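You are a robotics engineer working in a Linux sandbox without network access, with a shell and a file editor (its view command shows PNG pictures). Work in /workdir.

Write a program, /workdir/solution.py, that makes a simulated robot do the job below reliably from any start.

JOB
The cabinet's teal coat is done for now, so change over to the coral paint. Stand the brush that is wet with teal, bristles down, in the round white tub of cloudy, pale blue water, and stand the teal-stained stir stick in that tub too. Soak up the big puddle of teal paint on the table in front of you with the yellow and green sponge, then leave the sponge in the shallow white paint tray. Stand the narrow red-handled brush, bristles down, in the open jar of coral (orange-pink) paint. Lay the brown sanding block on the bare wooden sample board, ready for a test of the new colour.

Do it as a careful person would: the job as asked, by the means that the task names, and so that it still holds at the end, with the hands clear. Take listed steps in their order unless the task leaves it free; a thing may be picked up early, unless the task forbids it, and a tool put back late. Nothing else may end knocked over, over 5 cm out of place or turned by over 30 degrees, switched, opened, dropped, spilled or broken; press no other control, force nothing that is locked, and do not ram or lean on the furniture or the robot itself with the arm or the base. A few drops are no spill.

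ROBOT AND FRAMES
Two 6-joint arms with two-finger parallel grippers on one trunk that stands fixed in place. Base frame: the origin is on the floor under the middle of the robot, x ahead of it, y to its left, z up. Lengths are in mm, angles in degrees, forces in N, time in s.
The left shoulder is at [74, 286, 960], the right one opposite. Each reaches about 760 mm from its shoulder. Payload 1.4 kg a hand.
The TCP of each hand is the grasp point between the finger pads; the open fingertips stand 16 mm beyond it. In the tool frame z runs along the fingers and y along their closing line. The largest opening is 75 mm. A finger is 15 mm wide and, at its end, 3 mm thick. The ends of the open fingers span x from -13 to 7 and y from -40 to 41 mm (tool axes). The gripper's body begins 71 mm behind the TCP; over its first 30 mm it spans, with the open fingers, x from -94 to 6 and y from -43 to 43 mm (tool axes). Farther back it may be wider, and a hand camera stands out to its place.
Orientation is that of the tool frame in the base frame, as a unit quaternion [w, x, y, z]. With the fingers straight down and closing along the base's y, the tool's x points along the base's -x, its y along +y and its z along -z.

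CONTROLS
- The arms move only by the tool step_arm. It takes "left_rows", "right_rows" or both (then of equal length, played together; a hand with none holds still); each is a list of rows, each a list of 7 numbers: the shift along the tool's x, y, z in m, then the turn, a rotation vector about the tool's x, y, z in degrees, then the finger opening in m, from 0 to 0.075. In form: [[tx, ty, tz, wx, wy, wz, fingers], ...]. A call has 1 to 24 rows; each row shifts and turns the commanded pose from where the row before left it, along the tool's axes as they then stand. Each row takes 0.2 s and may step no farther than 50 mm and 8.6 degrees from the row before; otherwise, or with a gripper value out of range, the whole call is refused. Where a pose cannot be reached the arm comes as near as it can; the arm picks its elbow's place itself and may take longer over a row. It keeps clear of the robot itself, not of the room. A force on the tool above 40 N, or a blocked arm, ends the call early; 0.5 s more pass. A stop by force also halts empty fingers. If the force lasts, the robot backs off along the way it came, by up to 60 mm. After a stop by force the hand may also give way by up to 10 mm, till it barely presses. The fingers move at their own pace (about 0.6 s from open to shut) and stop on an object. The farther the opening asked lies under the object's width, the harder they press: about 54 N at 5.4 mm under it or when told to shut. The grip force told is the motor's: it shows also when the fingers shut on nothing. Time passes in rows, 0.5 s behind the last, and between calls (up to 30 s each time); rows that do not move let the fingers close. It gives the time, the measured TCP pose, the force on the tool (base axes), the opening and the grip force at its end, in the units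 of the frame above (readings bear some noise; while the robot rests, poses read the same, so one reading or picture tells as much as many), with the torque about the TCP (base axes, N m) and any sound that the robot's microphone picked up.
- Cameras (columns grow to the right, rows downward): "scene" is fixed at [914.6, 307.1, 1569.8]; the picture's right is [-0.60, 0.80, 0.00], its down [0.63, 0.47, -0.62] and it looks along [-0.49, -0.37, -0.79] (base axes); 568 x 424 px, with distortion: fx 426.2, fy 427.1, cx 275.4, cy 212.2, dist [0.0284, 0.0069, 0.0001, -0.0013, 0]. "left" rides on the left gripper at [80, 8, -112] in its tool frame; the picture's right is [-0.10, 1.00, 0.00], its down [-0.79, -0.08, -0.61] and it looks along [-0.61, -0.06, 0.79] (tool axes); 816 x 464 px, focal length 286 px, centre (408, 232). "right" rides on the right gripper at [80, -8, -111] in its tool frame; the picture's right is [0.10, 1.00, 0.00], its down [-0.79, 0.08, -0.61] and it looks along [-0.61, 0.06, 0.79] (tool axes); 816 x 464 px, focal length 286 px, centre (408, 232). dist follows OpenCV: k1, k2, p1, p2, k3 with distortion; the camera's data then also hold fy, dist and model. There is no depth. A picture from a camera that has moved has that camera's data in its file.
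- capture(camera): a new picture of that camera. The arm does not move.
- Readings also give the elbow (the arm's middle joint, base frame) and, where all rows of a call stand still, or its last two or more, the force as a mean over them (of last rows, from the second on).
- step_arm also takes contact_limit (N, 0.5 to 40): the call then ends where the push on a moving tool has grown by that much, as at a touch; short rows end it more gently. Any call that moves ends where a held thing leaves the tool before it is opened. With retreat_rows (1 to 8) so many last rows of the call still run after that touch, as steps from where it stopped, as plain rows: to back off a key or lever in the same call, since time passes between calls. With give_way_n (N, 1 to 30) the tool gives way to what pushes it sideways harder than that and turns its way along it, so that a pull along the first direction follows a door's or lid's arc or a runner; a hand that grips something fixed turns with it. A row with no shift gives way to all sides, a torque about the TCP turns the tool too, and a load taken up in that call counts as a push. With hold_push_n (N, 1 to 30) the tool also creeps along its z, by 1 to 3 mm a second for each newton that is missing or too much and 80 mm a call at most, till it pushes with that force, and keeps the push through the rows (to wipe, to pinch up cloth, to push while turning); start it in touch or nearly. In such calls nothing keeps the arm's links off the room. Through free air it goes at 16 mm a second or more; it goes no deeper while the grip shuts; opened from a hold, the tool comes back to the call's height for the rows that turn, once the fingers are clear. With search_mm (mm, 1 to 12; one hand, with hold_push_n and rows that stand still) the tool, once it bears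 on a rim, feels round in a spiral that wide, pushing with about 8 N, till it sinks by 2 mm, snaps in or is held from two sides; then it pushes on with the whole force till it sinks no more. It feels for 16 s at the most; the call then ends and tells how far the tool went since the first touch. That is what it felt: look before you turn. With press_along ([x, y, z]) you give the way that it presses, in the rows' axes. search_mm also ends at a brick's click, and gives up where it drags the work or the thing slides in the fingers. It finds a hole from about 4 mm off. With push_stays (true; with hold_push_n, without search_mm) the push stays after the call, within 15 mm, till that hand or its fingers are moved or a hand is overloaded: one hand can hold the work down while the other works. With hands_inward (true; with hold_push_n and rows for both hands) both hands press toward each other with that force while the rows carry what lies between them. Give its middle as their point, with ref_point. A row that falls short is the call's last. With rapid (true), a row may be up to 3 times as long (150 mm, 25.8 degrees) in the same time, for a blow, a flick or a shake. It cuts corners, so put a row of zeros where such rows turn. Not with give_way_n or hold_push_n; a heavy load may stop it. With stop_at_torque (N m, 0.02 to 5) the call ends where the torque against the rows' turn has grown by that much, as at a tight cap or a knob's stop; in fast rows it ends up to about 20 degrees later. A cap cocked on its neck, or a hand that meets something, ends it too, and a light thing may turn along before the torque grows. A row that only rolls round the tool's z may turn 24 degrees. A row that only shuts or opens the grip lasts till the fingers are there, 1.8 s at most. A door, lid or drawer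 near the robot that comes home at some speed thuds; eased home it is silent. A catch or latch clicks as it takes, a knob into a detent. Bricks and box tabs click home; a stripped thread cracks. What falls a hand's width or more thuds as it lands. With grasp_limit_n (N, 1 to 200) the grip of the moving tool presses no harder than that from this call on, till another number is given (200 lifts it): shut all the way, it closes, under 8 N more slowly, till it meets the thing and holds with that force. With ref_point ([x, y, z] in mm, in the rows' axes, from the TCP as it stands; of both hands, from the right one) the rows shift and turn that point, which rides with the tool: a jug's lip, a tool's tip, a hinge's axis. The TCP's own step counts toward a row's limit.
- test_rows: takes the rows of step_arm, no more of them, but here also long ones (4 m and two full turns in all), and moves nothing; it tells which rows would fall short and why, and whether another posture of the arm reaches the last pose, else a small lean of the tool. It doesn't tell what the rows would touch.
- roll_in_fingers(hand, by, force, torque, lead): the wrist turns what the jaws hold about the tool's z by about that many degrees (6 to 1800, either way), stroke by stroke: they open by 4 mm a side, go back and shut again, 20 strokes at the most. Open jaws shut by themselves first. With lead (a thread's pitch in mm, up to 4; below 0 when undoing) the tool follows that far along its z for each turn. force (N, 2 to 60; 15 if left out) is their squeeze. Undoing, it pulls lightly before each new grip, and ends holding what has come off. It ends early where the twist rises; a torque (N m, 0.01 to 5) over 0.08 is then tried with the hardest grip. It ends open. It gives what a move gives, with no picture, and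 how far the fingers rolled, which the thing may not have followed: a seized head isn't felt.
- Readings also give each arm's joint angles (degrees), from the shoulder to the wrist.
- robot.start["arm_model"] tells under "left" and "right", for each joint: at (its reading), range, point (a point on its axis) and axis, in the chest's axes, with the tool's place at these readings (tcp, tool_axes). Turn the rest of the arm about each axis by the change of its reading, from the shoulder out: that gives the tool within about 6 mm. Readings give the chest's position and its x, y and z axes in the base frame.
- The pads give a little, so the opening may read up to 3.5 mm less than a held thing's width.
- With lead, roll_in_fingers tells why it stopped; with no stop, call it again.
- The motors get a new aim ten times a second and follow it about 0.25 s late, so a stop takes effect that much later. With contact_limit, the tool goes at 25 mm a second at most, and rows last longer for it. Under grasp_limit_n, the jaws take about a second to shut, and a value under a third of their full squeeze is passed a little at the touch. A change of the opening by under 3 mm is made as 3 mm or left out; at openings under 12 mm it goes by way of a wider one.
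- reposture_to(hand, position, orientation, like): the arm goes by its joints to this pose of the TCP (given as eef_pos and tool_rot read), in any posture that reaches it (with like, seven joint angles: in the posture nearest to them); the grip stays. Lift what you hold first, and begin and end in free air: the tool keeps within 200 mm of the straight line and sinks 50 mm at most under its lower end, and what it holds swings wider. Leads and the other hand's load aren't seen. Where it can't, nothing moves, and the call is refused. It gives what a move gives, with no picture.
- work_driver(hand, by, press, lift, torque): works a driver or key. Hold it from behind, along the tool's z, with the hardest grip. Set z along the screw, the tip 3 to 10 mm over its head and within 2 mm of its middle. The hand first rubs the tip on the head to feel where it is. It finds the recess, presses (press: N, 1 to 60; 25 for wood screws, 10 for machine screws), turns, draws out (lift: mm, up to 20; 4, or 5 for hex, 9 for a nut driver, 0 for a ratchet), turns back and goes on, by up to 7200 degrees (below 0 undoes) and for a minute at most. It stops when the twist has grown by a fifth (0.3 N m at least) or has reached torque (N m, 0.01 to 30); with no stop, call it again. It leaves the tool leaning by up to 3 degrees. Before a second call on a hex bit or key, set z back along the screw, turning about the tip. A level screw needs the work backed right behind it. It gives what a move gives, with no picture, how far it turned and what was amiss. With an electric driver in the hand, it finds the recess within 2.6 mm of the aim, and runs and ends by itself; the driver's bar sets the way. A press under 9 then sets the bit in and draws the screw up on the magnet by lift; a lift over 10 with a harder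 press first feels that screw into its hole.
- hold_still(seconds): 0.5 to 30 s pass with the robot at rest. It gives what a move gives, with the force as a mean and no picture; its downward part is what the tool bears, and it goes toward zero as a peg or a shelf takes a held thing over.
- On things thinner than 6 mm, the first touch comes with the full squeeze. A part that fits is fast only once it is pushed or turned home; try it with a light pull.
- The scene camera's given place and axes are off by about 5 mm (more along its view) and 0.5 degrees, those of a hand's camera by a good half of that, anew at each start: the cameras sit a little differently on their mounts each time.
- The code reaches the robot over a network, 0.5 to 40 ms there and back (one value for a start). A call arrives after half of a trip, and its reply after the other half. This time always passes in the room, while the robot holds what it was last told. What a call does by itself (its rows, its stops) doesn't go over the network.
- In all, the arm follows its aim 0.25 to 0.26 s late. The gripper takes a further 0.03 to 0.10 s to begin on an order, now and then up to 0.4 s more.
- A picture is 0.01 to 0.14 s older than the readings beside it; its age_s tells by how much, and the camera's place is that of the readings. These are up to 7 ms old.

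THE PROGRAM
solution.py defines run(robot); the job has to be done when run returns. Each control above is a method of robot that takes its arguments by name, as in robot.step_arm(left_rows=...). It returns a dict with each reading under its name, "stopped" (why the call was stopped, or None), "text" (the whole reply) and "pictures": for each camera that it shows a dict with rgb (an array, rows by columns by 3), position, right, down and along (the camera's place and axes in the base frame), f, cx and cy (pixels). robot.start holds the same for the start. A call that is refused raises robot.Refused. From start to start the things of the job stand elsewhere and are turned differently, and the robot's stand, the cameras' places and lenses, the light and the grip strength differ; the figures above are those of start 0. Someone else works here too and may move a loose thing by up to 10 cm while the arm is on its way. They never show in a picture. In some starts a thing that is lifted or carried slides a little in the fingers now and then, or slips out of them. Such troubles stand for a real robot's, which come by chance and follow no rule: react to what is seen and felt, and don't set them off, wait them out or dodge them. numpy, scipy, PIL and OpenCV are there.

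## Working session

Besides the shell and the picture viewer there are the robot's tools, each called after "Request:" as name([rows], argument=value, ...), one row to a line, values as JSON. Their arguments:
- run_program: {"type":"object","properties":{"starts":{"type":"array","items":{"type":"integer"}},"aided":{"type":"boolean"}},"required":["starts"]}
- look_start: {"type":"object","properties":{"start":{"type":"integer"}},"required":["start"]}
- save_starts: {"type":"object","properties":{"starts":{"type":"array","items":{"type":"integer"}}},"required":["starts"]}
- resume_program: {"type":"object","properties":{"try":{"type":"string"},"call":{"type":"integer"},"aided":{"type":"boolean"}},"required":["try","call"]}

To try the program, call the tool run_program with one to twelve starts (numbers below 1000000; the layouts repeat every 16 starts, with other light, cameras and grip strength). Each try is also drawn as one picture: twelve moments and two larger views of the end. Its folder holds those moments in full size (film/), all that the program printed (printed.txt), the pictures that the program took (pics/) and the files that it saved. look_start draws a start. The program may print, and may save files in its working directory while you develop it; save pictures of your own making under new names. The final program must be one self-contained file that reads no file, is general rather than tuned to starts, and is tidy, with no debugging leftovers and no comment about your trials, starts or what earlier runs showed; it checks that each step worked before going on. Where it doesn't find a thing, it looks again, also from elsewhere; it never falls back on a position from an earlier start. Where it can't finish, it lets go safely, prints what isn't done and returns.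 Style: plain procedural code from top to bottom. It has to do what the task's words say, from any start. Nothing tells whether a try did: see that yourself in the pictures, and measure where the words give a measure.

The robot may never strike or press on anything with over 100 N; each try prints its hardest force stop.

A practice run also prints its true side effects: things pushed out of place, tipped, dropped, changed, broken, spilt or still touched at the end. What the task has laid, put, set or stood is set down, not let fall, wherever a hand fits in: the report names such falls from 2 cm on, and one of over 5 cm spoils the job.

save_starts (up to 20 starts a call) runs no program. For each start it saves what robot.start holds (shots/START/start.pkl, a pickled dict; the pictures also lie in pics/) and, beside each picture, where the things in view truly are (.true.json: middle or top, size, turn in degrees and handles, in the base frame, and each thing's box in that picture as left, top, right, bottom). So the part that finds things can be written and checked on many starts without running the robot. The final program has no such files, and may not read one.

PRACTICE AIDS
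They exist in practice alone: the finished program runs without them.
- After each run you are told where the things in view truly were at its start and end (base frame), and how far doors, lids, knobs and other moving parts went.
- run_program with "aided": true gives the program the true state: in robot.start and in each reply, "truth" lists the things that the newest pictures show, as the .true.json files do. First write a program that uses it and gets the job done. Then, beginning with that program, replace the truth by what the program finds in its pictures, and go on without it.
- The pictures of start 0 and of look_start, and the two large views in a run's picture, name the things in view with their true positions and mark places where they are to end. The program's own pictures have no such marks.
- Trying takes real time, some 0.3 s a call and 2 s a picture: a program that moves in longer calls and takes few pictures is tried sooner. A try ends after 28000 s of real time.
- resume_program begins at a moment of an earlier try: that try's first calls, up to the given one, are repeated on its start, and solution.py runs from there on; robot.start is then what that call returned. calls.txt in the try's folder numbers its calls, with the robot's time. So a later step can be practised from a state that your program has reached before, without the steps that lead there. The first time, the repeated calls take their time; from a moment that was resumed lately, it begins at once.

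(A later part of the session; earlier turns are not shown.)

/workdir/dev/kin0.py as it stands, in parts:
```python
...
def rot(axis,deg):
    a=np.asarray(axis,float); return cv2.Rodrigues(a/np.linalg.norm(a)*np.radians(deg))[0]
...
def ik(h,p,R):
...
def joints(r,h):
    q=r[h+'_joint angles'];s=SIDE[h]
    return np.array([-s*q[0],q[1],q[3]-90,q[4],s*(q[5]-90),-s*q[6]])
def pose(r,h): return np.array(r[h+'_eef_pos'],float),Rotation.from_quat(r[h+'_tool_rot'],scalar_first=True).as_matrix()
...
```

View /workdir/dev/v.png

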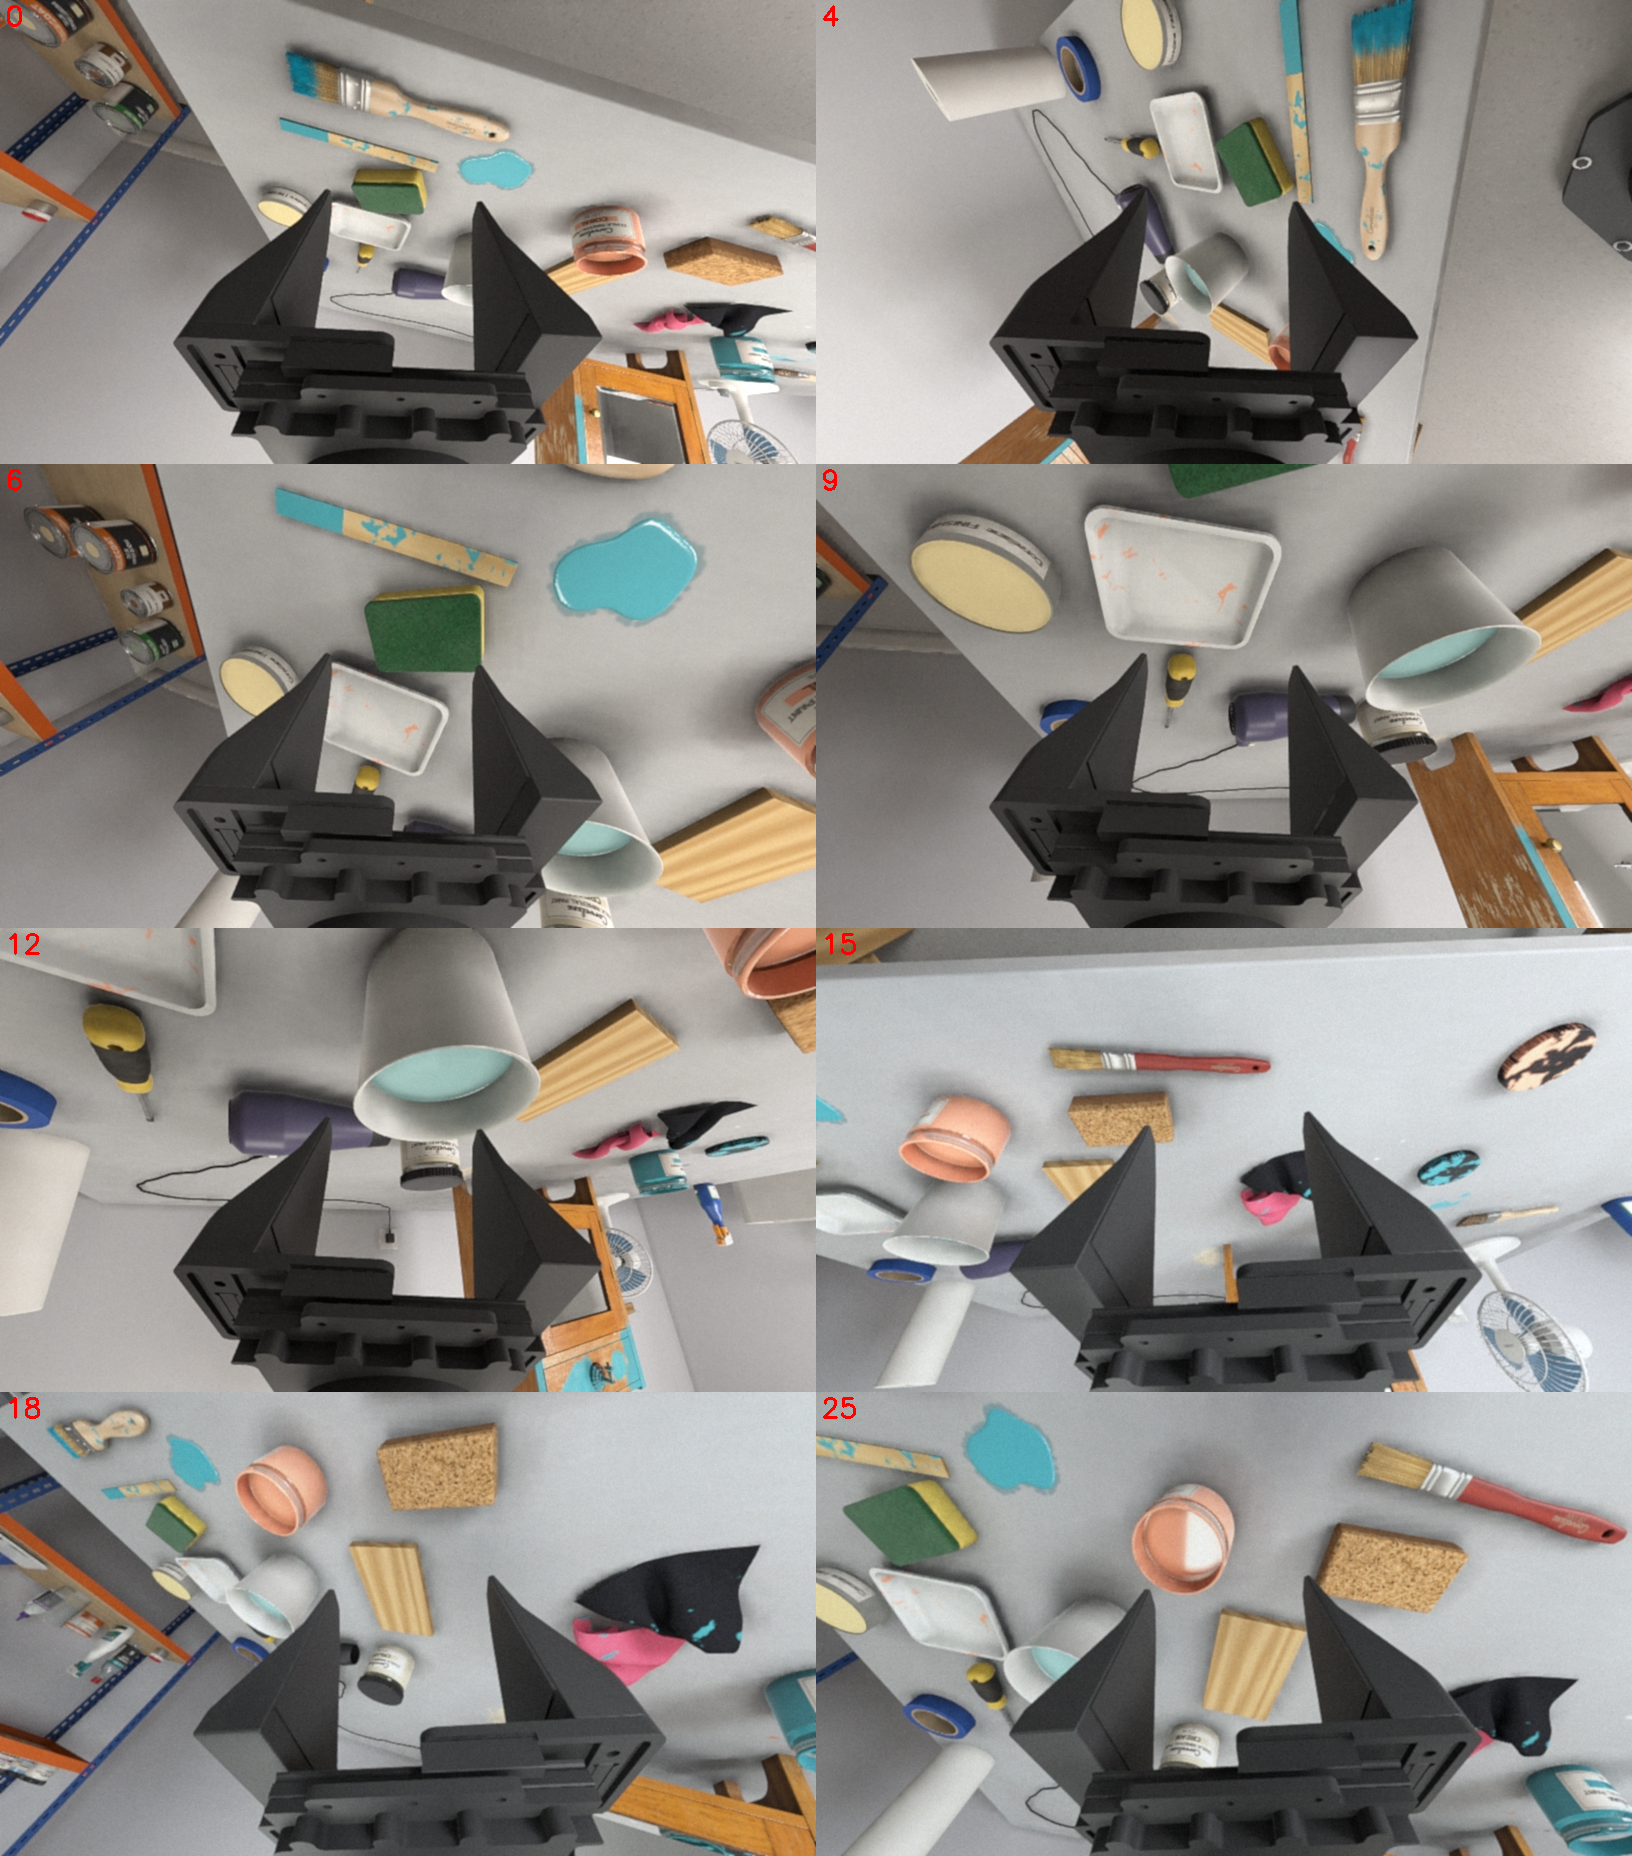

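```bash
cd /workdir; cat > dev/fit0.py <<'E'
exec(open('/workdir/dev/kin0.py').read())
import json
TABLE=720
def camera(pic):
    return dict(C=np.array(pic['position'],float),R=Rotation.from_matrix(np.array([pic['right'],pic['down'],pic['along']]).T).as_matrix(),
        f=np.array([pic['f'],pic.get('fy',pic['f'])]),c=np.array([pic['cx'],pic['cy']])-0.5,dist=np.array(pic.get('dist',np.zeros(5)),float))
def project(cam,P):
    q=(P-cam['C'])@cam['R'];z=np.maximum(q[...,2:],1.0);u=np.clip(q[...,:2]/z,-3,3)
    k1,k2,p1,p2,k3=cam['dist']
    if k1 or k2:
        x,y=u[...,0],u[...,1];r=np.minimum(x*x+y*y,1.5);g=1+r*(k1+r*(k2+r*k3))
        u=np.stack([x*g+2*p1*x*y+p2*(r+2*x*x),y*g+p1*(r+2*y*y)+2*p2*x*y],-1)
    return u*cam['f']+cam['c']
def rrect(l,w,r,step=5):
    pts=[]
    for k,(sx,sy) in enumerate(((1,1),(-1,1),(-1,-1),(1,-1))):
        for a in np.radians(np.linspace(90*k,90*k+90,7)): pts.append([sx*(l/2-r)+r*np.cos(a),sy*(w/2-r)+r*np.sin(a)])
    return resample(np.array(pts),step)
def resample(p,step):
    p=np.vstack([p,p[:1]]);s=np.r_[0,np.cumsum(np.linalg.norm(np.diff(p,axis=0),axis=1))];t=np.linspace(0,s[-1],int(s[-1]/step),endpoint=False)+step/2
    f=lambda t:np.c_[np.interp(t%s[-1],s,p[:,0]),np.interp(t%s[-1],s,p[:,1])]
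    d=f(t+1)-f(t-1);d/=np.linalg.norm(d,axis=1)[:,None]
    return f(t),np.c_[d[:,1],-d[:,0]]
def circ(r): a=np.radians(np.arange(0,360,5));return resample(np.c_[r*np.cos(a),r*np.sin(a)],5)
M={'sanding block':(rrect(110,62,3),0,30),'bare sample board':(rrect(180,100,1),0,14),'wax sponge':(rrect(90,60,6),1,31),'used stir stick':(rrect(200,18,1),0,4),'coral paint jar':(circ(36),2,66)}
def truthpose(t):
    if 'yaw' in t: return np.array([*t['centre'][:2],t['yaw']])
    c=np.array(t['corners'])[:,:2];e=[c[1]-c[0]+c[2]-c[3],c[2]-c[1]+c[3]-c[0]];e=max(e,key=np.linalg.norm)
    return np.array([*c.mean(0),np.degrees(np.arctan2(e[1],e[0]))])
def place(pose,P): return P@rot(Z,pose[2]).T+[pose[0],pose[1],TABLE]
def contour(n,pose,cam):
    (p,nn),z0,z1=M[n];P=place(pose,np.c_[p,np.zeros(len(p))]);N=np.c_[nn,np.zeros(len(p))]@rot(Z,pose[2]).T
    P[:,2]+=np.where(((cam['C']-P)*N).sum(1)>0,z0,z1);return P,N
def feats(rgb):
    im=rgb.astype(np.float32)+8;g=im.mean(2);sat=(im.max(2)-im.min(2))/g
    m=(g>np.percentile(g,45))&(sat<0.25)&(im.max(2)<260);w=np.median(im[m],0);im=im/w
    l=np.log(im);return np.dstack([l.mean(2),l[...,0]-l[...,1],l[...,1]-l[...,2]])
def samp(im,uv): return cv2.remap(im,uv[...,0].astype(np.float32),uv[...,1].astype(np.float32),cv2.INTER_LINEAR,borderValue=(-3,0,0))
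def moved(cam,d): return dict(cam,C=cam['C']+d[:3],R=cv2.Rodrigues(np.radians(d[3:]))[0]@cam['R'])
def fitcam(pic,T):
    cam=camera(pic);F=feats(pic['rgb']);ch=np.clip(np.hypot(F[...,1],F[...,2])/0.25,0,1)*(F[...,0]>-1.6)
    names=[n for n in M if n in T]
    # coarse
    chb=cv2.GaussianBlur(ch.astype(np.float32),(0,0),1.5)
    PN=[contour(n,T[n],cam) for n in names];P=np.vstack([a for a,b in PN]);N=np.vstack([b for a,b in PN])
    g=np.arange(-7,7.1,.7) if 'dist' not in pic else np.arange(-1,1.1,.25);best=[]
    u=project(cam,P);t=project(cam,P+np.cross(Z,N))-u;nn=np.c_[t[:,1],-t[:,0]];nn/=np.linalg.norm(nn,axis=1)[:,None]+1e-9;nn*=np.sign((nn*(project(cam,P+N)-u)).sum(1))[:,None]
    for a in g:
      for b in g:
        uu=np.array([project(moved(cam,np.array([0,0,0,a,b,c])),P) for c in g[::2]])
        s=(samp(chb,uu-3*nn)-samp(chb,uu+3*nn))*(samp(chb,uu-3*nn)>=0)*(samp(chb,uu+3*nn)>=0)
        s=s.sum(1);best.append((s.max(),a,b,g[::2][s.argmax()]))
    d=np.r_[0,0,0,max(best)[1:]]
    Fs=cv2.GaussianBlur(F,(0,0),0.7)
    for reach in (10,8,6,4,3,3,2,2):
        c=moved(cam,d);PN=[contour(n,T[n],c) for n in names];P=np.vstack([a for a,b in PN]);N=np.vstack([b for a,b in PN])
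        u=project(c,P);t=project(c,P+np.cross(Z,N))-u;nn=np.c_[t[:,1],-t[:,0]];nn/=np.linalg.norm(nn,axis=1)[:,None]+1e-9;nn*=np.sign((nn*(project(c,P+N)-u)).sum(1))[:,None]
        o=np.arange(-reach-1.5,reach+1.6,.5);pr=samp(Fs,u[:,None]+o[None,:,None]*nn[:,None]);cc=np.hypot(pr[...,1],pr[...,2])*np.exp(pr[...,0])
        e=cc[:,:-4]-cc[:,4:];k=np.clip(e.argmax(1),1,e.shape[1]-2);i=np.arange(len(u));den=e[i,k-1]-2*e[i,k]+e[i,k+1]
        off=o[k+2]+np.clip(0.25*(e[i,k-1]-e[i,k+1])/np.minimum(den,-1e-6),-.25,.25)
        ok=(e[i,k]>0.05)&(pr[:,-4:,0].min(1)>-1.0)&(np.hypot(pr[:,-1,1],pr[:,-1,2])<0.2)&(pr[...,0].min(1)>-2.5)
        J=np.array([((project(moved(cam,d+0.01*v),P)-u)*nn).sum(1)/0.01 for v in np.eye(6)]).T;dd=np.zeros(6);pri=np.diag(1/np.array([20,20,20,5,5,5.])**2)
        for it in range(5):
            w=ok/(1+((off-J@dd)/max(reach/4,.6))**2);H=J.T@(J*w[:,None])+pri;dd=np.linalg.solve(H,J.T@(w*off)-pri@d)
        d=d+dd
    return moved(cam,d),d,ok.sum(),np.median(np.abs(off[ok])),np.sqrt(np.diag(np.linalg.inv(H))),(u,ok)
if __name__=='__main__':
  import sys
  out=[]
  for s in (1,2,3,7):
    L=pickle.load(open(f'runs/003_start{s}/log.pkl','rb'));T={t['name']:truthpose(t) for t in L[0]['truth']}
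    for i,e in enumerate(L):
        c,d,n,res,sd,(u,ok)=fitcam(e['pic'],T);h=e['cam'];out.append(dict(s=s,i=i,e=e,c=c,d=d,n=n,res=res,sd=sd,T=T))
        if h=='scene': print(s,i,h,d,n,round(res,2));continue
        p,R=pose(e['read'],h);c0=camera(e['pic']);Q=c['R']@c0['R'].T;pt=c['C']+Q@(p-c0['C'])
        if s in (1,7): print(s,i,h,'tcp',pt-p,'rot',d[3:],n,round(res,2),'q',joints(e['read'],h).round(0),'dq',ik(h,pt,Q@R)-ik(h,p,R) if ik(h,pt,Q@R) is not None else None)
  pickle.dump(out,open('dev/fits0.pkl','wb'))
E
python3 dev/fit0.py
```

```text
1 0 scene [ -0.7 -21.7   0.1   0.6  -0.4  -0.1] 337 0.33
1 1 right tcp [  3.9 -11.5  -7.5] rot [-1.4  2.6 -1.4] 277 0.53 q [ 27. -10.  42.  34. -15.  15.] dq [-2.5  3.  -1.3  0.9  0.3 -1.2]
1 2 right tcp [  8.1 -17.8 -19.1] rot [-1.3 -0.8 -0.1] 226 0.64 q [ 40. -15.  60.  18. -36.  10.] dq [ -4.4   2.3   4.9 -10.4   0.7  -5.6]
1 3 right tcp [ 4.2 -2.8 -6.4] rot [-1.3  2.5 -1.1] 290 0.51 q [ 10.   5.  36.  44. -10.  -0.] dq [-0.3  4.1 -2.6  1.3 -0.9  0.7]
1 4 right tcp [  0.7   2.7 -12.8] rot [-0.   3.3 -1.6] 263 0.52 q [-3. -3. 30. 41. -0. -6.] dq [ 0.8  3.8 -1.2  0.8 -1.   2.2]
1 5 right tcp [  2.3  -7.4 -19. ] rot [-0.5  2.1 -1.3] 208 0.48 q [ 23.  -9.  48.  10. -23. -55.] dq [-1.5  3.7  0.4 -2.   0.4  0.1]
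1 6 right tcp [-0.2 -7.5 -7. ] rot [-1.   3.7 -1.1] 294 0.62 q [ 8.  8. 17. 48.  9.  5.] dq [-1.   3.2 -2.5  3.1 -0.5 -0. ]
1 7 right tcp [-10.4  -6.  -12.7] rot [-2.2  3.9 -1.1] 192 0.49 q [ 15.  59. -47.  75. -14.   7.] dq [-0.1  3.3 -2.6  3.9 -1.2  1.1]
1 8 right tcp [ 9.   0.2 -9.8] rot [ 0.2  2.3 -1.6] 232 0.52 q [ 2.  4. 31. 20.  5.  6.] dq [ 0.1  4.1 -3.1  1.1 -0.7  1.6]
1 9 right tcp [  1.7   1.  -16.4] rot [ 0.3  3.3 -1.9] 205 0.48 q [ 2. 12. 23. 20.  6. -5.] dq [ 0.2  3.8 -2.1  1.4 -0.8  2.1]
1 10 right tcp [-12.4  -9.2 -18.4] rot [-0.7  6.2 -1.6] 55 0.09 q [  5.  58. -48.  53.   6.   0.] dq [-0.7  5.8 -8.4  8.8 -0.6  0.7]
1 11 right tcp [  1.    0.6 -10.6] rot [-0.1  4.  -1.4] 132 0.22 q [ -2.  27.  26. -15.  17. -95.] dq [ 0.6  1.7 -3.4  5.4 -1.7  1.2]
1 12 right tcp [-30.7  -3.4 -46.7] rot [11.2  5.3  0.5] 33 0.42 q [  4.  52. -42.  53. -15.   0.] dq [-4.1 -3.2 14.1 -5.9 12.2  0.6]
1 13 right tcp [ -8.8  -6.4 -19. ] rot [-0.4  3.8 -2.2] 102 0.18 q [ 18.  64. -54.  43.  11.  -4.] dq [-0.3  1.1  0.8  1.4 -0.4  2. ]
1 14 right tcp [ -8.2 -12.5  -9.1] rot [-0.7  3.1 -1.4] 49 0.18 q [ 35.  42.   5. -10. -26.  66.] dq [-0.6 -0.9  1.3  3.3  0.1  1.6]
1 15 right tcp [ -1.6 -24.5 -15.2] rot [ 0.7  4.2 -1.1] 111 0.58 q [26. 35.  1. 12. -7.  3.] dq [-3.4  0.9  0.2  2.4  3.3 -0.2]
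1 16 left tcp [ 1.  -1.8 10.7] rot [-1.5 -2.6  1.6] 130 0.29 q [ 8.  5. 25. 48.  4.  6.] dq [ 0.7 -2.5  0.1  0.1 -1.6 -1.3]
1 17 left tcp [-4.4 -3.4 15.5] rot [-1.  -3.2  2.9] 60 0.12 q [  4.  -7.  42.  40.  -1. -95.] dq [-0.6 -5.5  1.9  0.4 -0.2 -3.7]
1 18 left tcp [-1.2 -8.4  3.1] rot [-3.  -2.2  2.4] 190 0.3 q [-15.   2.  28.  50.  12. -18.] dq [-0.2 -2.3  1.5 -1.4 -1.9 -3. ]
1 19 left tcp [ 4.8 -2.6  8.4] rot [-1.4 -1.6  2.1] 339 0.36 q [  6.  40. -29.  75. -20.  13.] dq [ 0.3 -1.1  0.2 -1.2 -1.4 -2.1]
1 20 left tcp [ 2.3 -2.4  6.6] rot [-1.7 -1.6  2.3] 336 0.39 q [  2.  39. -23.  68. -12.  43.] dq [ 0.4 -1.5  1.  -1.5 -1.5 -2.1]
1 21 left tcp [ 4.6 -3.4  2.7] rot [-1.9 -1.7  2.4] 336 0.4 q [ -3.  51. -40.  78.  -8.   4.] dq [ 0.4 -1.5  2.  -2.6 -1.7 -2.1]
1 22 left tcp [-0.9 -2.   4.8] rot [-3.3 -1.8  1. ] 84 0.08 q [-12.  51. -34.  43.   2.   2.] dq [ 0.6 -3.1  5.2 -4.5 -2.2 -1.9]
1 23 left tcp [-8.8 -7.1 -7.7] rot [-2.7 -1.8  1.1] 192 0.42 q [-29.  43. -21.  49.  22.  85.] dq [-1.  -2.5  6.1 -5.6 -0.7 -2.7]
1 24 left tcp [-4.1 -2.7  9.8] rot [-2.3 -1.7  0.8] 121 0.12 q [ -4.  56. -40.  43. -21.   8.] dq [ 0.3 -4.4  7.2 -5.3 -1.6 -1.8]
1 25 left tcp [  0.1 -13.8  -1.4] rot [-3.1 -0.1  2.1] 256 0.53 q [-35.  42. -21.  57.  12.  -7.] dq [-0.4  0.5 -0.7 -1.1 -1.9 -3. ]
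1 26 left tcp [ 2.7 -7.7 -0.7] rot [-2.3 -1.2  2.5] 308 0.48 q [-20.  54. -44.  80.  -4. -31.] dq [ 0.  -1.9  3.6 -3.9 -1.7 -2.5]
1 27 left tcp [ -0.5 -17.8  -0.1] rot [-3.1  0.2  2.2] 290 0.54 q [-42.  33. -18.  62.  14. -14.] dq [-0.8  1.4 -2.4 -0.2 -1.7 -3.6]
1 28 scene [ -0.2 -22.   -0.1   0.6  -0.3  -0.2] 337 0.33
2 0 scene [ -7.3 -10.  -17.5   0.6  -0.5  -0.2] 364 0.47
2 28 scene [ -7.4 -10.  -17.1   0.6  -0.5  -0.2] 363 0.48
3 0 scene [-10.7 -15.9  -6.    0.5  -0.1  -0.9] 314 0.33
3 28 scene [-11.1 -15.8  -5.4   0.5  -0.1  -0.9] 314 0.3
7 0 scene [11.6 -4.9 11.9  0.3  0.4  0.3] 366 0.28
7 1 right tcp [13.3 -1.4 -3. ] rot [-2.6 -3.7  4.5] 249 0.55 q [11. -0. 38. 36.  6.  2.] dq [ 1.1  0.6  0.3 -3.7 -2.  -4.3]
7 2 right tcp [ 7.4 -3.4 -9.7] rot [-1.7 -3.6  5.1] 182 0.61 q [ 6. 22.  8. 60. 12. 51.] dq [ 0.6  0.4  0.9 -3.7 -2.  -4.6]
7 3 right tcp [12.2  0.1 -5.6] rot [-2.6 -3.6  4.9] 230 0.45 q [ 3. 11. 20. 47. 11. -5.] dq [ 1.4  0.5  0.6 -3.8 -2.  -4.1]
7 4 right tcp [10.2 -4.1 -2.5] rot [-4.2 -2.   4.1] 158 0.27 q [-19.  14.  16.  38.  10.  -2.] dq [ 1.2  0.2  0.6 -3.5 -1.9 -4. ]
7 5 right tcp [2.  3.3 2.2] rot [-5.9 -0.1  3.9] 101 0.39 q [-21.   8.  30.  38.   2.  68.] dq [ 3.4 -1.4  0.5 -1.1 -5.3 -1.9]
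7 6 right tcp [13.   5.5  6.1] rot [-5.8  0.2  4.6] 118 0.25 q [-18.  30.  -6.  55. -14.  -1.] dq [ 3.6  0.  -0.3 -1.8 -5.3 -2.3]
7 7 right tcp [ 4.4  4.7 -6.1] rot [-4.6 -5.1  4.3] 113 0.61 q [  9.  34.  -3.  40. -20.   5.] dq [  2.4  -2.6   7.9 -11.2  -4.4  -4.1]
7 8 right tcp [ 8.9  0.8 -3.1] rot [-6.5 -1.3  0.7] 137 0.53 q [ 1. -0. 44. -2. -1. 78.] dq [ 2.5  1.7 -0.9 -2.1 -5.7 -3.7]
7 9 right tcp [11.5  0.5 -3.2] rot [-3.1 -2.6  4.3] 169 0.47 q [-1. 31. -2. 42.  2. -4.] dq [ 1.1  0.5  0.5 -3.5 -1.7 -4.1]
7 10 right tcp [ 4.2  0.7 -4.9] rot [-2.9 -3.8  3.2] 79 0.15 q [ 10.  42. -29.  46.  -4.   4.] dq [ 0.8 -2.5  6.8 -7.8 -1.7 -3.9]
7 11 right tcp [-2.6 18.3 -6.1] rot [-6.8 -2.6  2.4] 82 0.51 q [ 17.  37.  10.   3. -25. -90.] dq [ 3.5  2.2  2.5 -7.1 -6.2 -4.5]
7 12 right tcp [ 8.1  2.4 -3.9] rot [-2.7 -3.   4.1] 191 0.37 q [  3.  55. -55.  74.  16.  -3.] dq [ 1.1 -0.1  0.8 -2.5 -2.  -3.8]
7 13 right tcp [ 8.8 -2.3 11.4] rot [-3.1 -2.1  3.6] 204 0.43 q [30. 39. -4. 19. -9.  8.] dq [ 0.   0.  -2.2  1.2 -0.9 -5.2]
7 14 right tcp [17.4  7.  -8.3] rot [-1.8 -3.4  5.3] 107 0.26 q [ 27.  64. -59.  59. -14.  25.] dq [ 0.4  2.9 -2.6 -4.  -0.5 -6. ]
7 15 right tcp [13.2  1.5  6.1] rot [-2.9 -3.1  3.7] 191 0.35 q [ 18.  39. -14.  32.  15.  -1.] dq [ 0.5  2.  -4.7  1.9 -1.3 -4.9]
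7 16 left tcp [ 0.7  0.8 -0.1] rot [-0.   1.7 -1.3] 208 0.42 q [-14.  17.   7.  58.  13.  -8.] dq [ 0.3  1.3 -1.7  1.6 -0.6  1.6]
7 17 left tcp [ 2.3  5.4 -6. ] rot [-0.6  1.  -1.1] 148 0.27 q [-19.  29.   0.  58.  18.  22.] dq [ 1.1  0.6  0.4 -0.9 -1.   2.3]
7 18 left tcp [  5.   -2.7 -11.6] rot [ 0.   0.7 -1.4] 250 0.47 q [-24.   0.  26.  52.  10. -17.] dq [ 0.   2.3  0.3 -2.2 -0.5  1.3]
7 19 left tcp [ 1.3 -2.2 -2.3] rot [ 0.4  0.6 -1.3] 350 0.38 q [-14.  16.   9.  47. -16.   7.] dq [-0.4  1.3 -1.3  1.  -0.   1. ]
7 20 left tcp [3.4 0.4 2.3] rot [-0.6  2.2 -1.4] 169 0.3 q [-10.  34. -14.  69. -10. -68.] dq [ 0.4  3.5 -5.7  4.7 -0.9  1.9]
7 21 left tcp [ 1.9  1.9 -2.6] rot [ 0.1  1.5 -0.8] 243 0.56 q [-25.  31.  -7.  67.  13.  -5.] dq [ 0.5  1.5 -1.5  1.1 -0.5  1.4]
7 22 left tcp [-0.6 -4.   0.9] rot [ 0.8  0.8 -1.1] 200 0.31 q [ -1.  34. -15.  44. -20.   0.] dq [-0.7  0.9 -2.1  2.2  0.5  0.7]
7 23 left tcp [ 5.   3.9 -4.1] rot [ 0.2  1.7 -1.2] 199 0.2 q [-16.  28.   3.  22.  25.  56.] dq [ 0.9  1.4 -1.8  1.3 -1.4  1.8]
7 24 left tcp [ 1.6  1.4 -2.7] rot [-0.3  1.  -1.4] 122 0.1 q [  1.  55. -47.  58.  -6.   2.] dq [ 0.3  2.9 -5.1  3.3 -0.9  1.5]
7 25 left tcp [ 10.    0.8 -14.1] rot [ 0.6  0.6 -1.2] 47 0.17 q [-20.  63. -51.  38.   8.   0.] dq [  0.5   6.6 -10.1   4.1  -0.9   1.5]
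7 26 left tcp [  9.5  -5.7 -15. ] rot [ 2.5  1.  -0.2] 62 0.22 q [-12.  49. -11.  -0. -26. -79.] dq [-0.7  4.  -6.   4.2  1.8  1.5]
7 27 left tcp [ 14.5   4.4 -10.7] rot [-0.7  2.2  1.2] 34 0.2 q [-24.  68. -58.  37.   1.  -3.] dq None
7 28 scene [12.  -5.1 11.8  0.4  0.4  0.3] 366 0.28
```

```bash
cd /workdir; cat > dev/t.py <<'E'
src=open('dev/fit0.py').read().split("if __name__")[0];exec(src)
F={(o['s'],o['i']):o for o in pickle.load(open('dev/fits0.pkl','rb'))}
def crop(k,n,z,L=130,W=35,sc=6,shift=(0,0)):
    o=F[k];xs=np.arange(-L,L,1/sc);ys=np.arange(W,-W,-1/sc);G=np.dstack([*np.meshgrid(xs,ys),np.full((len(ys),len(xs)),z)])
    uv=project(o['c'],place(o['T'][n],G));im=cv2.remap(o['e']['pic']['rgb'],uv[...,0].astype('f4'),uv[...,1].astype('f4'),cv2.INTER_CUBIC)[:,:,::-1].copy()
    for x in range(-L,L,10):
        for y in range(-(W//10)*10,W,10): cv2.circle(im,(int((x+L)*sc),int((W-y)*sc)),3 if x%50==0 and y==0 else 1,(0,0,255),-1)
    return im
cv2.imwrite('dev/v.png',np.vstack([crop((7,2),'wet paint brush',9),crop((1,4),'wet paint brush',9),crop((1,7),'used stir stick',4,W=15),crop((1,26),'narrow paint brush',7,W=20),crop((7,17),'narrow paint brush',7,W=20)]))
E
python3 dev/t.py
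```

```text
(no output)
```

View /workdir/dev/v.png

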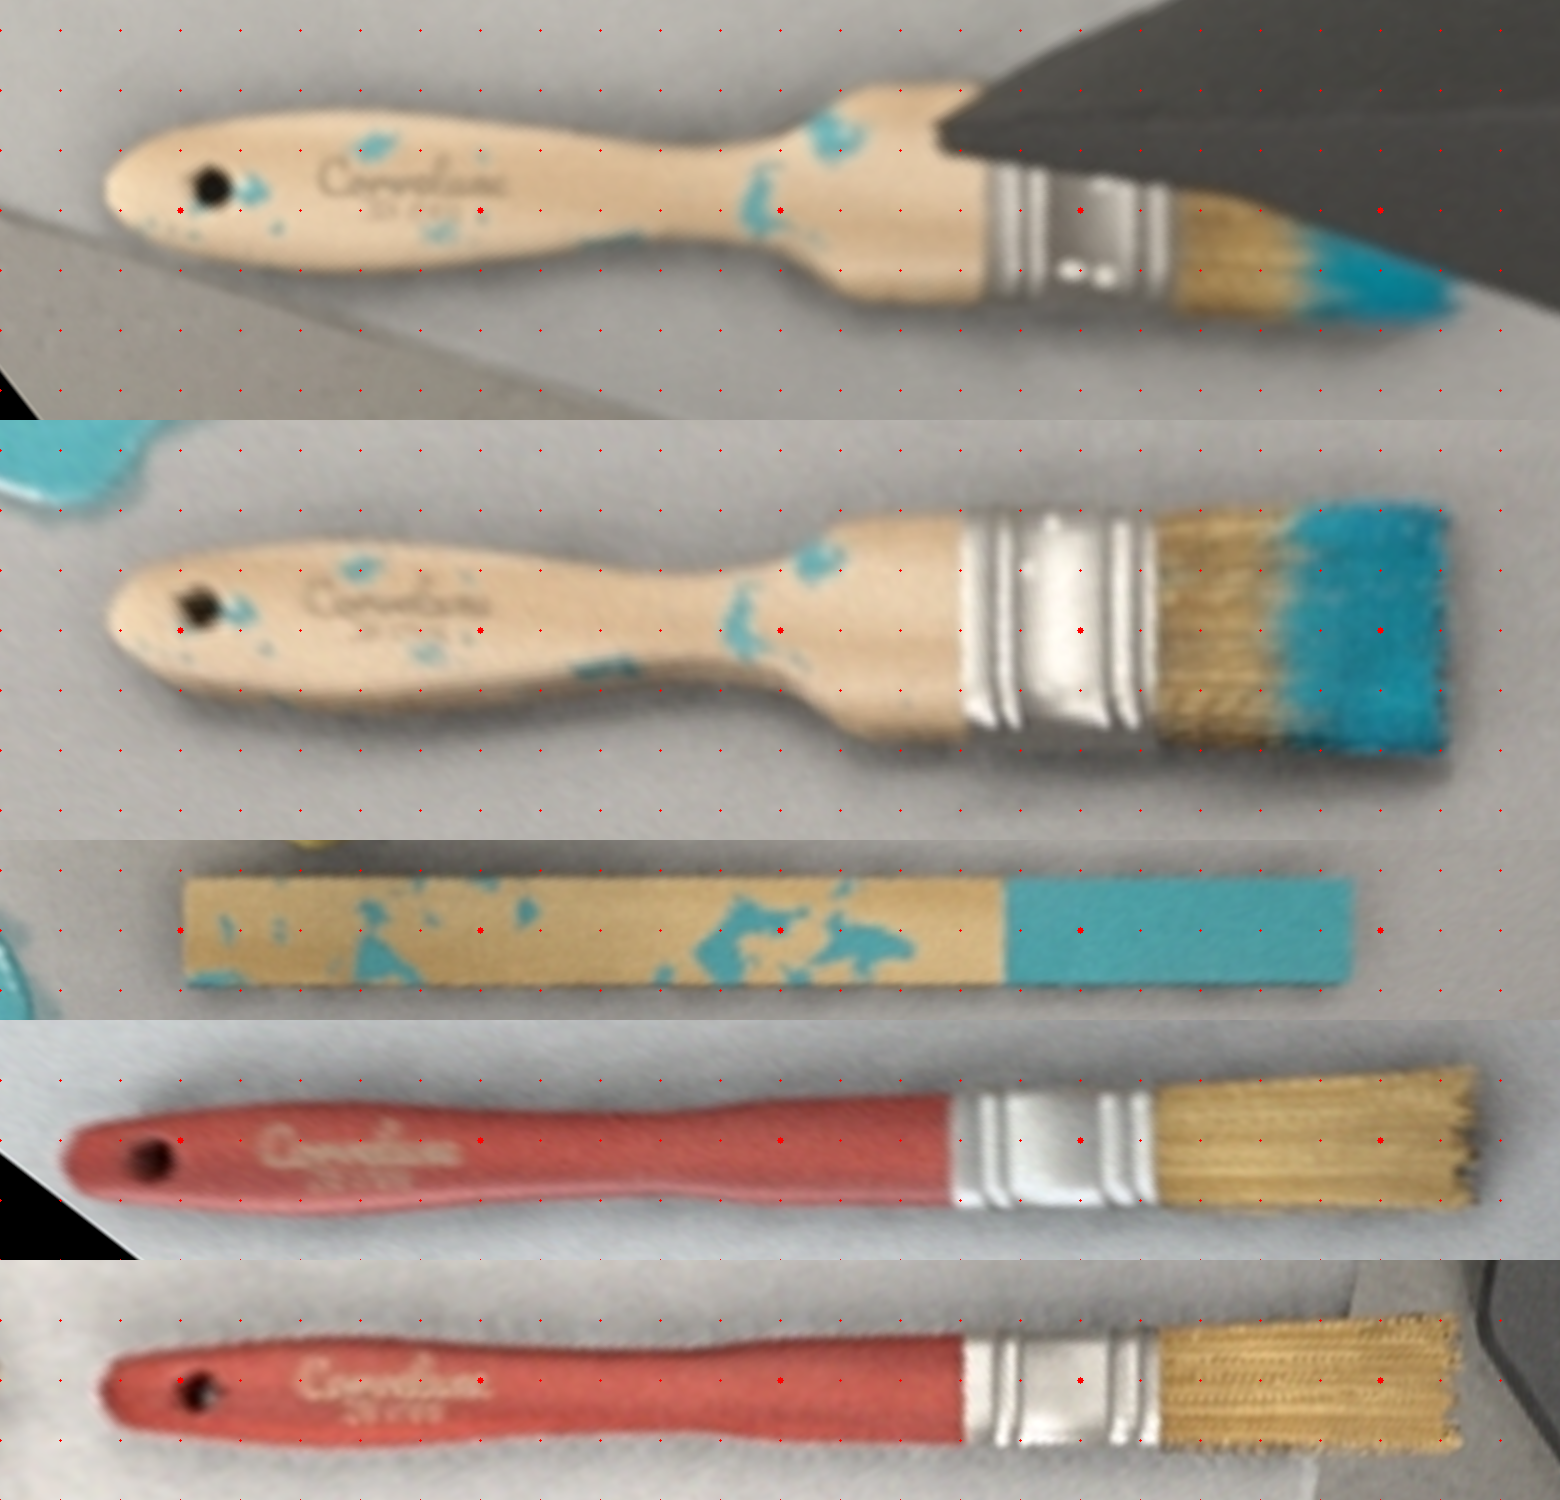

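```bash
cd /workdir; cat > dev/t.py <<'E'
src=open('dev/fit0.py').read().split("if __name__")[0];exec(src)
F={(o['s'],o['i']):o for o in pickle.load(open('dev/fits0.pkl','rb'))}
def crop(k,n,rings,zc,size=85):
    o=F[k];c=o['c'];ctr=place(o['T'][n],np.array([[0,0,zc]]));u=project(c,ctr)[0];half=size*c['f'][0]/((ctr[0]-c['C'])@c['R'][:,2]);sc=200/half
    A=np.array([[sc,0,200-u[0]*sc],[0,sc,200-u[1]*sc]]);im=cv2.warpAffine(o['e']['pic']['rgb'][:,:,::-1].copy(),A,(400,400),flags=cv2.INTER_CUBIC)
    for (p,_),z in rings:
        for v in project(c,place(o['T'][n],np.c_[p,np.full(len(p),z)]))[::2]: cv2.circle(im,tuple((A@[*v,1]).round().astype(int)),1,(255,0,0),-1)
    return im
tub=[(circ(56.5),100),(circ(48),0),(circ(52),70)];jar=[(circ(34),68),(circ(37),2),(circ(37),48),(circ(31),45)];tray=[(rrect(135,120,12),20),(rrect(110,95,8),2)];sp=[(rrect(90,60,6),32),(rrect(90,60,6),1)]
rows=[[crop(k,'brush water tub',tub,55,100) for k in ((1,13),(7,13),(7,15),(3,15))],[crop(k,'coral paint jar',jar,35,65) for k in ((1,26),(1,27),(1,1),(2,26))],[crop(k,'white paint tray',tray,10,110) for k in ((7,12),(7,9),(1,7),(3,11))],[crop(k,'wax sponge',sp,15,75) for k in ((7,9),(1,7),(1,8),(3,7))]]
cv2.imwrite('dev/v.png',np.vstack([np.hstack(r) for r in rows]))
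E
python3 dev/t.py
```

```text
(no output)
```

View /workdir/dev/v.png

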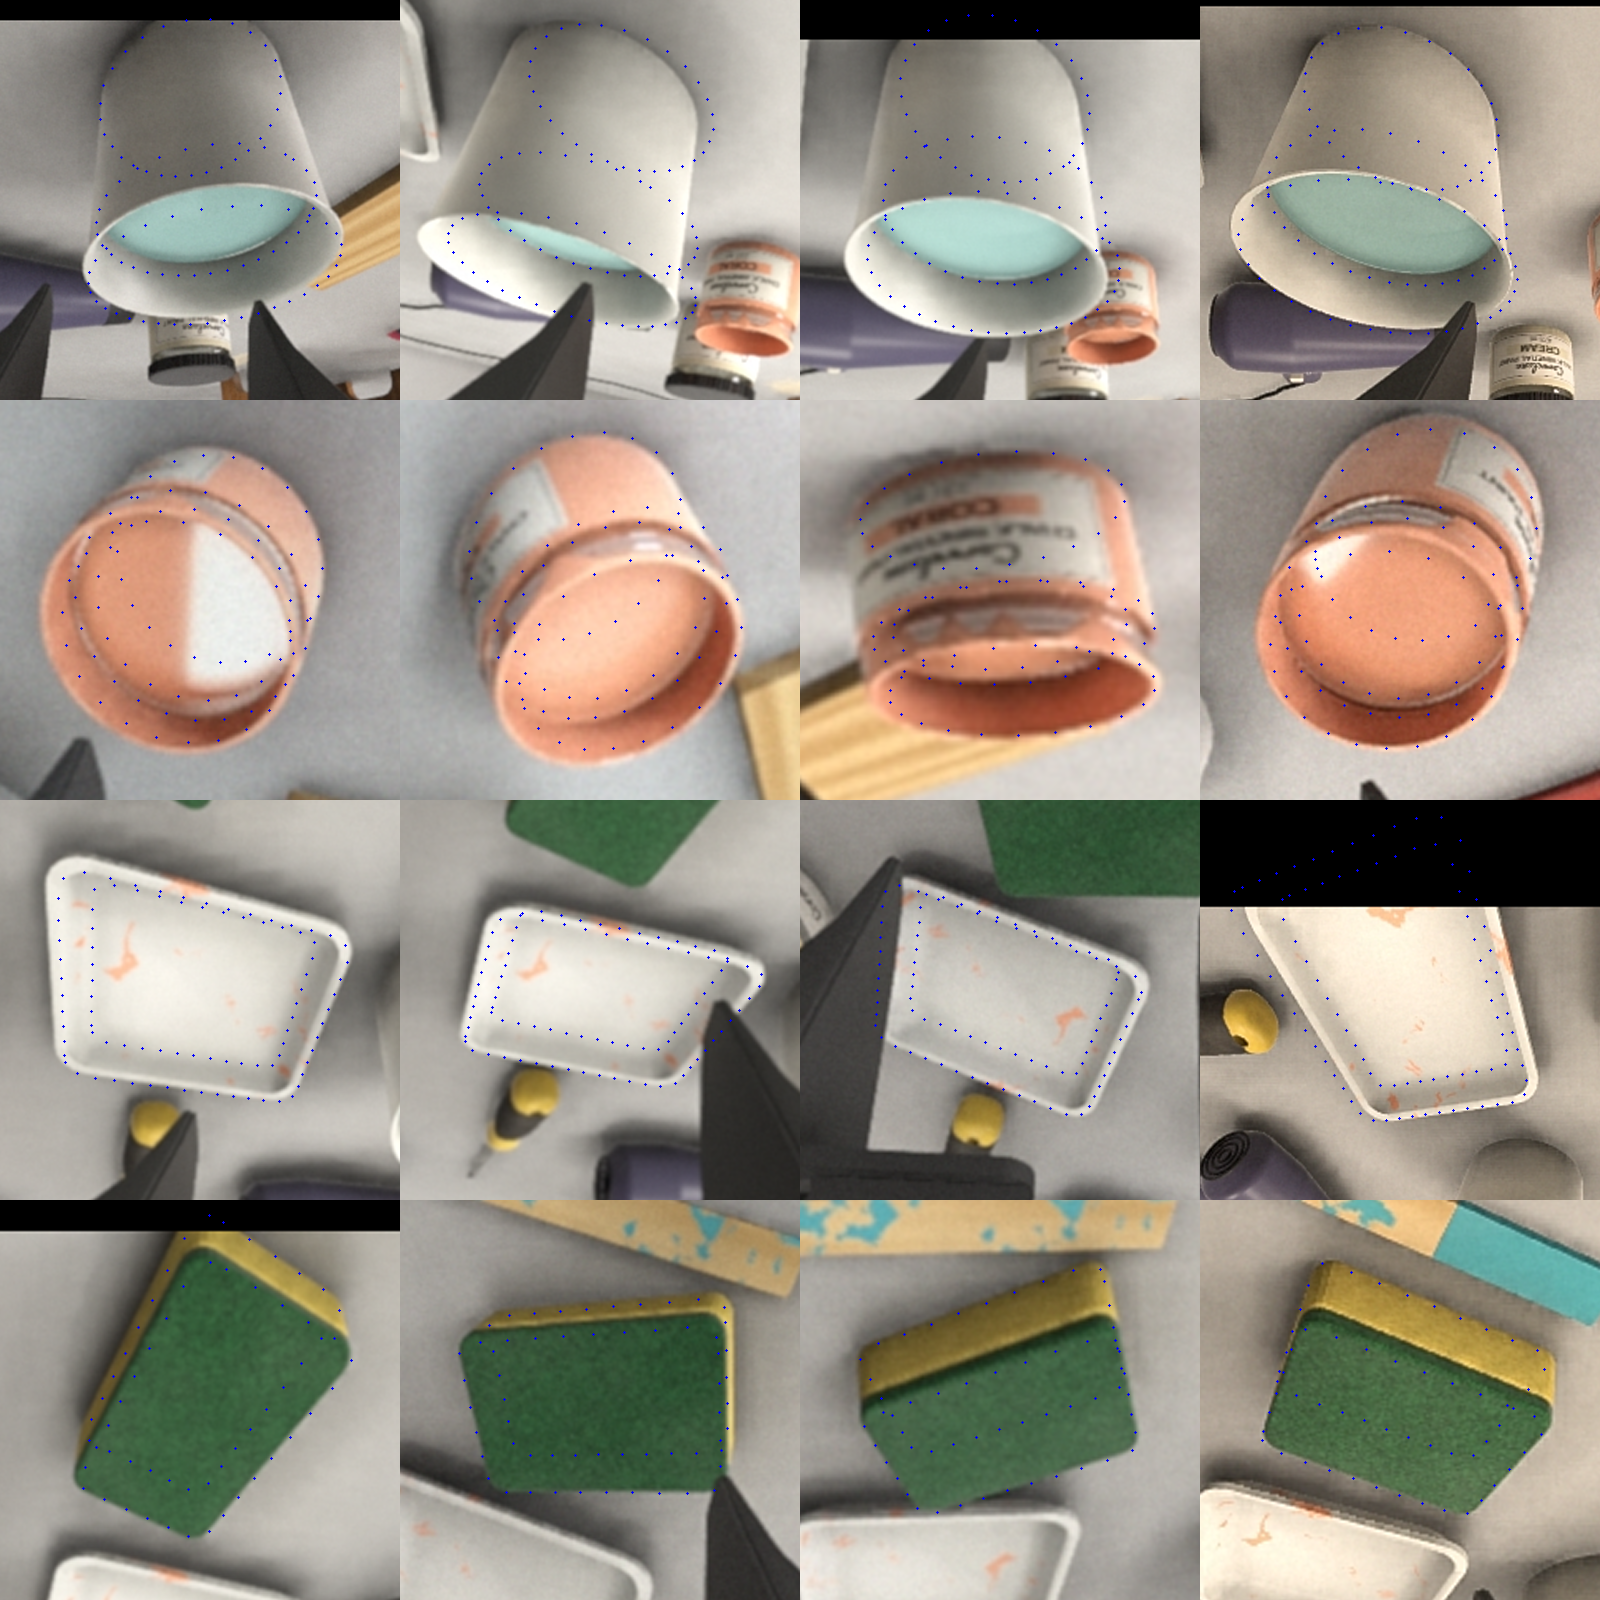

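Request:
save_starts(starts=[16,17,18,19,20,21,22,23,24,25,26,27,28,29,30,31,32,33,34,35])

```text
shots/16: start.pkl, pics/000_scene.true.json, pics/000_right.true.json, pics/000_left.true.json
shots/17: start.pkl, pics/000_scene.true.json, pics/000_right.true.json, pics/000_left.true.json
shots/18: start.pkl, pics/000_scene.true.json, pics/000_right.true.json, pics/000_left.true.json
shots/19: start.pkl, pics/000_scene.true.json, pics/000_right.true.json, pics/000_left.true.json
shots/20: start.pkl, pics/000_scene.true.json, pics/000_right.true.json, pics/000_left.true.json
shots/21: start.pkl, pics/000_scene.true.json, pics/000_right.true.json, pics/000_left.true.json
shots/22: start.pkl, pics/000_scene.true.json, pics/000_right.true.json, pics/000_left.true.json
shots/23: start.pkl, pics/000_scene.true.json, pics/000_right.true.json, pics/000_left.true.json
shots/24: start.pkl, pics/000_scene.true.json, pics/000_right.true.json, pics/000_left.true.json
shots/25: start.pkl, pics/000_scene.true.json, pics/000_right.true.json, pics/000_left.true.json
shots/26: start.pkl, pics/000_scene.true.json, pics/000_right.true.json, pics/000_left.true.json
shots/27: start.pkl, pics/000_scene.true.json, pics/000_right.true.json, pics/000_left.true.json
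shots/28: start.pkl, pics/000_scene.true.json, pics/000_right.true.json, pics/000_left.true.json
shots/29: start.pkl, pics/000_scene.true.json, pics/000_right.true.json, pics/000_left.true.json
shots/30: start.pkl, pics/000_scene.true.json, pics/000_right.true.json, pics/000_left.true.json
shots/31: start.pkl, pics/000_scene.true.json, pics/000_right.true.json, pics/000_left.true.json
shots/32: start.pkl, pics/000_scene.true.json, pics/000_right.true.json, pics/000_left.true.json
shots/33: start.pkl, pics/000_scene.true.json, pics/000_right.true.json, pics/000_left.true.json
shots/34: start.pkl, pics/000_scene.true.json, pics/000_right.true.json, pics/000_left.true.json
shots/35: start.pkl, pics/000_scene.true.json, pics/000_right.true.json, pics/000_left.true.json
```

Request:
save_starts(starts=[36,37,38,39,40,41,42,43,44,45,46,47,48,49,50,51,52,53,54,55])

```text
shots/36: start.pkl, pics/000_scene.true.json, pics/000_right.true.json, pics/000_left.true.json
shots/37: start.pkl, pics/000_scene.true.json, pics/000_right.true.json, pics/000_left.true.json
shots/38: start.pkl, pics/000_scene.true.json, pics/000_right.true.json, pics/000_left.true.json
shots/39: start.pkl, pics/000_scene.true.json, pics/000_right.true.json, pics/000_left.true.json
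shots/40: start.pkl, pics/000_scene.true.json, pics/000_right.true.json, pics/000_left.true.json
shots/41: start.pkl, pics/000_scene.true.json, pics/000_right.true.json, pics/000_left.true.json
shots/42: start.pkl, pics/000_scene.true.json, pics/000_right.true.json, pics/000_left.true.json
shots/43: start.pkl, pics/000_scene.true.json, pics/000_right.true.json, pics/000_left.true.json
shots/44: start.pkl, pics/000_scene.true.json, pics/000_right.true.json, pics/000_left.true.json
shots/45: start.pkl, pics/000_scene.true.json, pics/000_right.true.json, pics/000_left.true.json
shots/46: start.pkl, pics/000_scene.true.json, pics/000_right.true.json, pics/000_left.true.json
shots/47: start.pkl, pics/000_scene.true.json, pics/000_right.true.json, pics/000_left.true.json
shots/48: start.pkl, pics/000_scene.true.json, pics/000_right.true.json, pics/000_left.true.json
shots/49: start.pkl, pics/000_scene.true.json, pics/000_right.true.json, pics/000_left.true.json
shots/50: start.pkl, pics/000_scene.true.json, pics/000_right.true.json, pics/000_left.true.json
shots/51: start.pkl, pics/000_scene.true.json, pics/000_right.true.json, pics/000_left.true.json
shots/52: start.pkl, pics/000_scene.true.json, pics/000_right.true.json, pics/000_left.true.json
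shots/53: start.pkl, pics/000_scene.true.json, pics/000_right.true.json, pics/000_left.true.json
shots/54: start.pkl, pics/000_scene.true.json, pics/000_right.true.json, pics/000_left.true.json
shots/55: start.pkl, pics/000_scene.true.json, pics/000_right.true.json, pics/000_left.true.json
```

Request:
save_starts(starts=[56,57,58,59,60,61,62,63,64,65,66,67,68,69,70,71,72,73,74,75])

```text
shots/56: start.pkl, pics/000_scene.true.json, pics/000_right.true.json, pics/000_left.true.json
shots/57: start.pkl, pics/000_scene.true.json, pics/000_right.true.json, pics/000_left.true.json
shots/58: start.pkl, pics/000_scene.true.json, pics/000_right.true.json, pics/000_left.true.json
shots/59: start.pkl, pics/000_scene.true.json, pics/000_right.true.json, pics/000_left.true.json
shots/60: start.pkl, pics/000_scene.true.json, pics/000_right.true.json, pics/000_left.true.json
shots/61: start.pkl, pics/000_scene.true.json, pics/000_right.true.json, pics/000_left.true.json
shots/62: start.pkl, pics/000_scene.true.json, pics/000_right.true.json, pics/000_left.true.json
shots/63: start.pkl, pics/000_scene.true.json, pics/000_right.true.json, pics/000_left.true.json
shots/64: start.pkl, pics/000_scene.true.json, pics/000_right.true.json, pics/000_left.true.json
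shots/65: start.pkl, pics/000_scene.true.json, pics/000_right.true.json, pics/000_left.true.json
shots/66: start.pkl, pics/000_scene.true.json, pics/000_right.true.json, pics/000_left.true.json
shots/67: start.pkl, pics/000_scene.true.json, pics/000_right.true.json, pics/000_left.true.json
shots/68: start.pkl, pics/000_scene.true.json, pics/000_right.true.json, pics/000_left.true.json
shots/69: start.pkl, pics/000_scene.true.json, pics/000_right.true.json, pics/000_left.true.json
shots/70: start.pkl, pics/000_scene.true.json, pics/000_right.true.json, pics/000_left.true.json
shots/71: start.pkl, pics/000_scene.true.json, pics/000_right.true.json, pics/000_left.true.json
shots/72: start.pkl, pics/000_scene.true.json, pics/000_right.true.json, pics/000_left.true.json
shots/73: start.pkl, pics/000_scene.true.json, pics/000_right.true.json, pics/000_left.true.json
shots/74: start.pkl, pics/000_scene.true.json, pics/000_right.true.json, pics/000_left.true.json
shots/75: start.pkl, pics/000_scene.true.json, pics/000_right.true.json, pics/000_left.true.json
```

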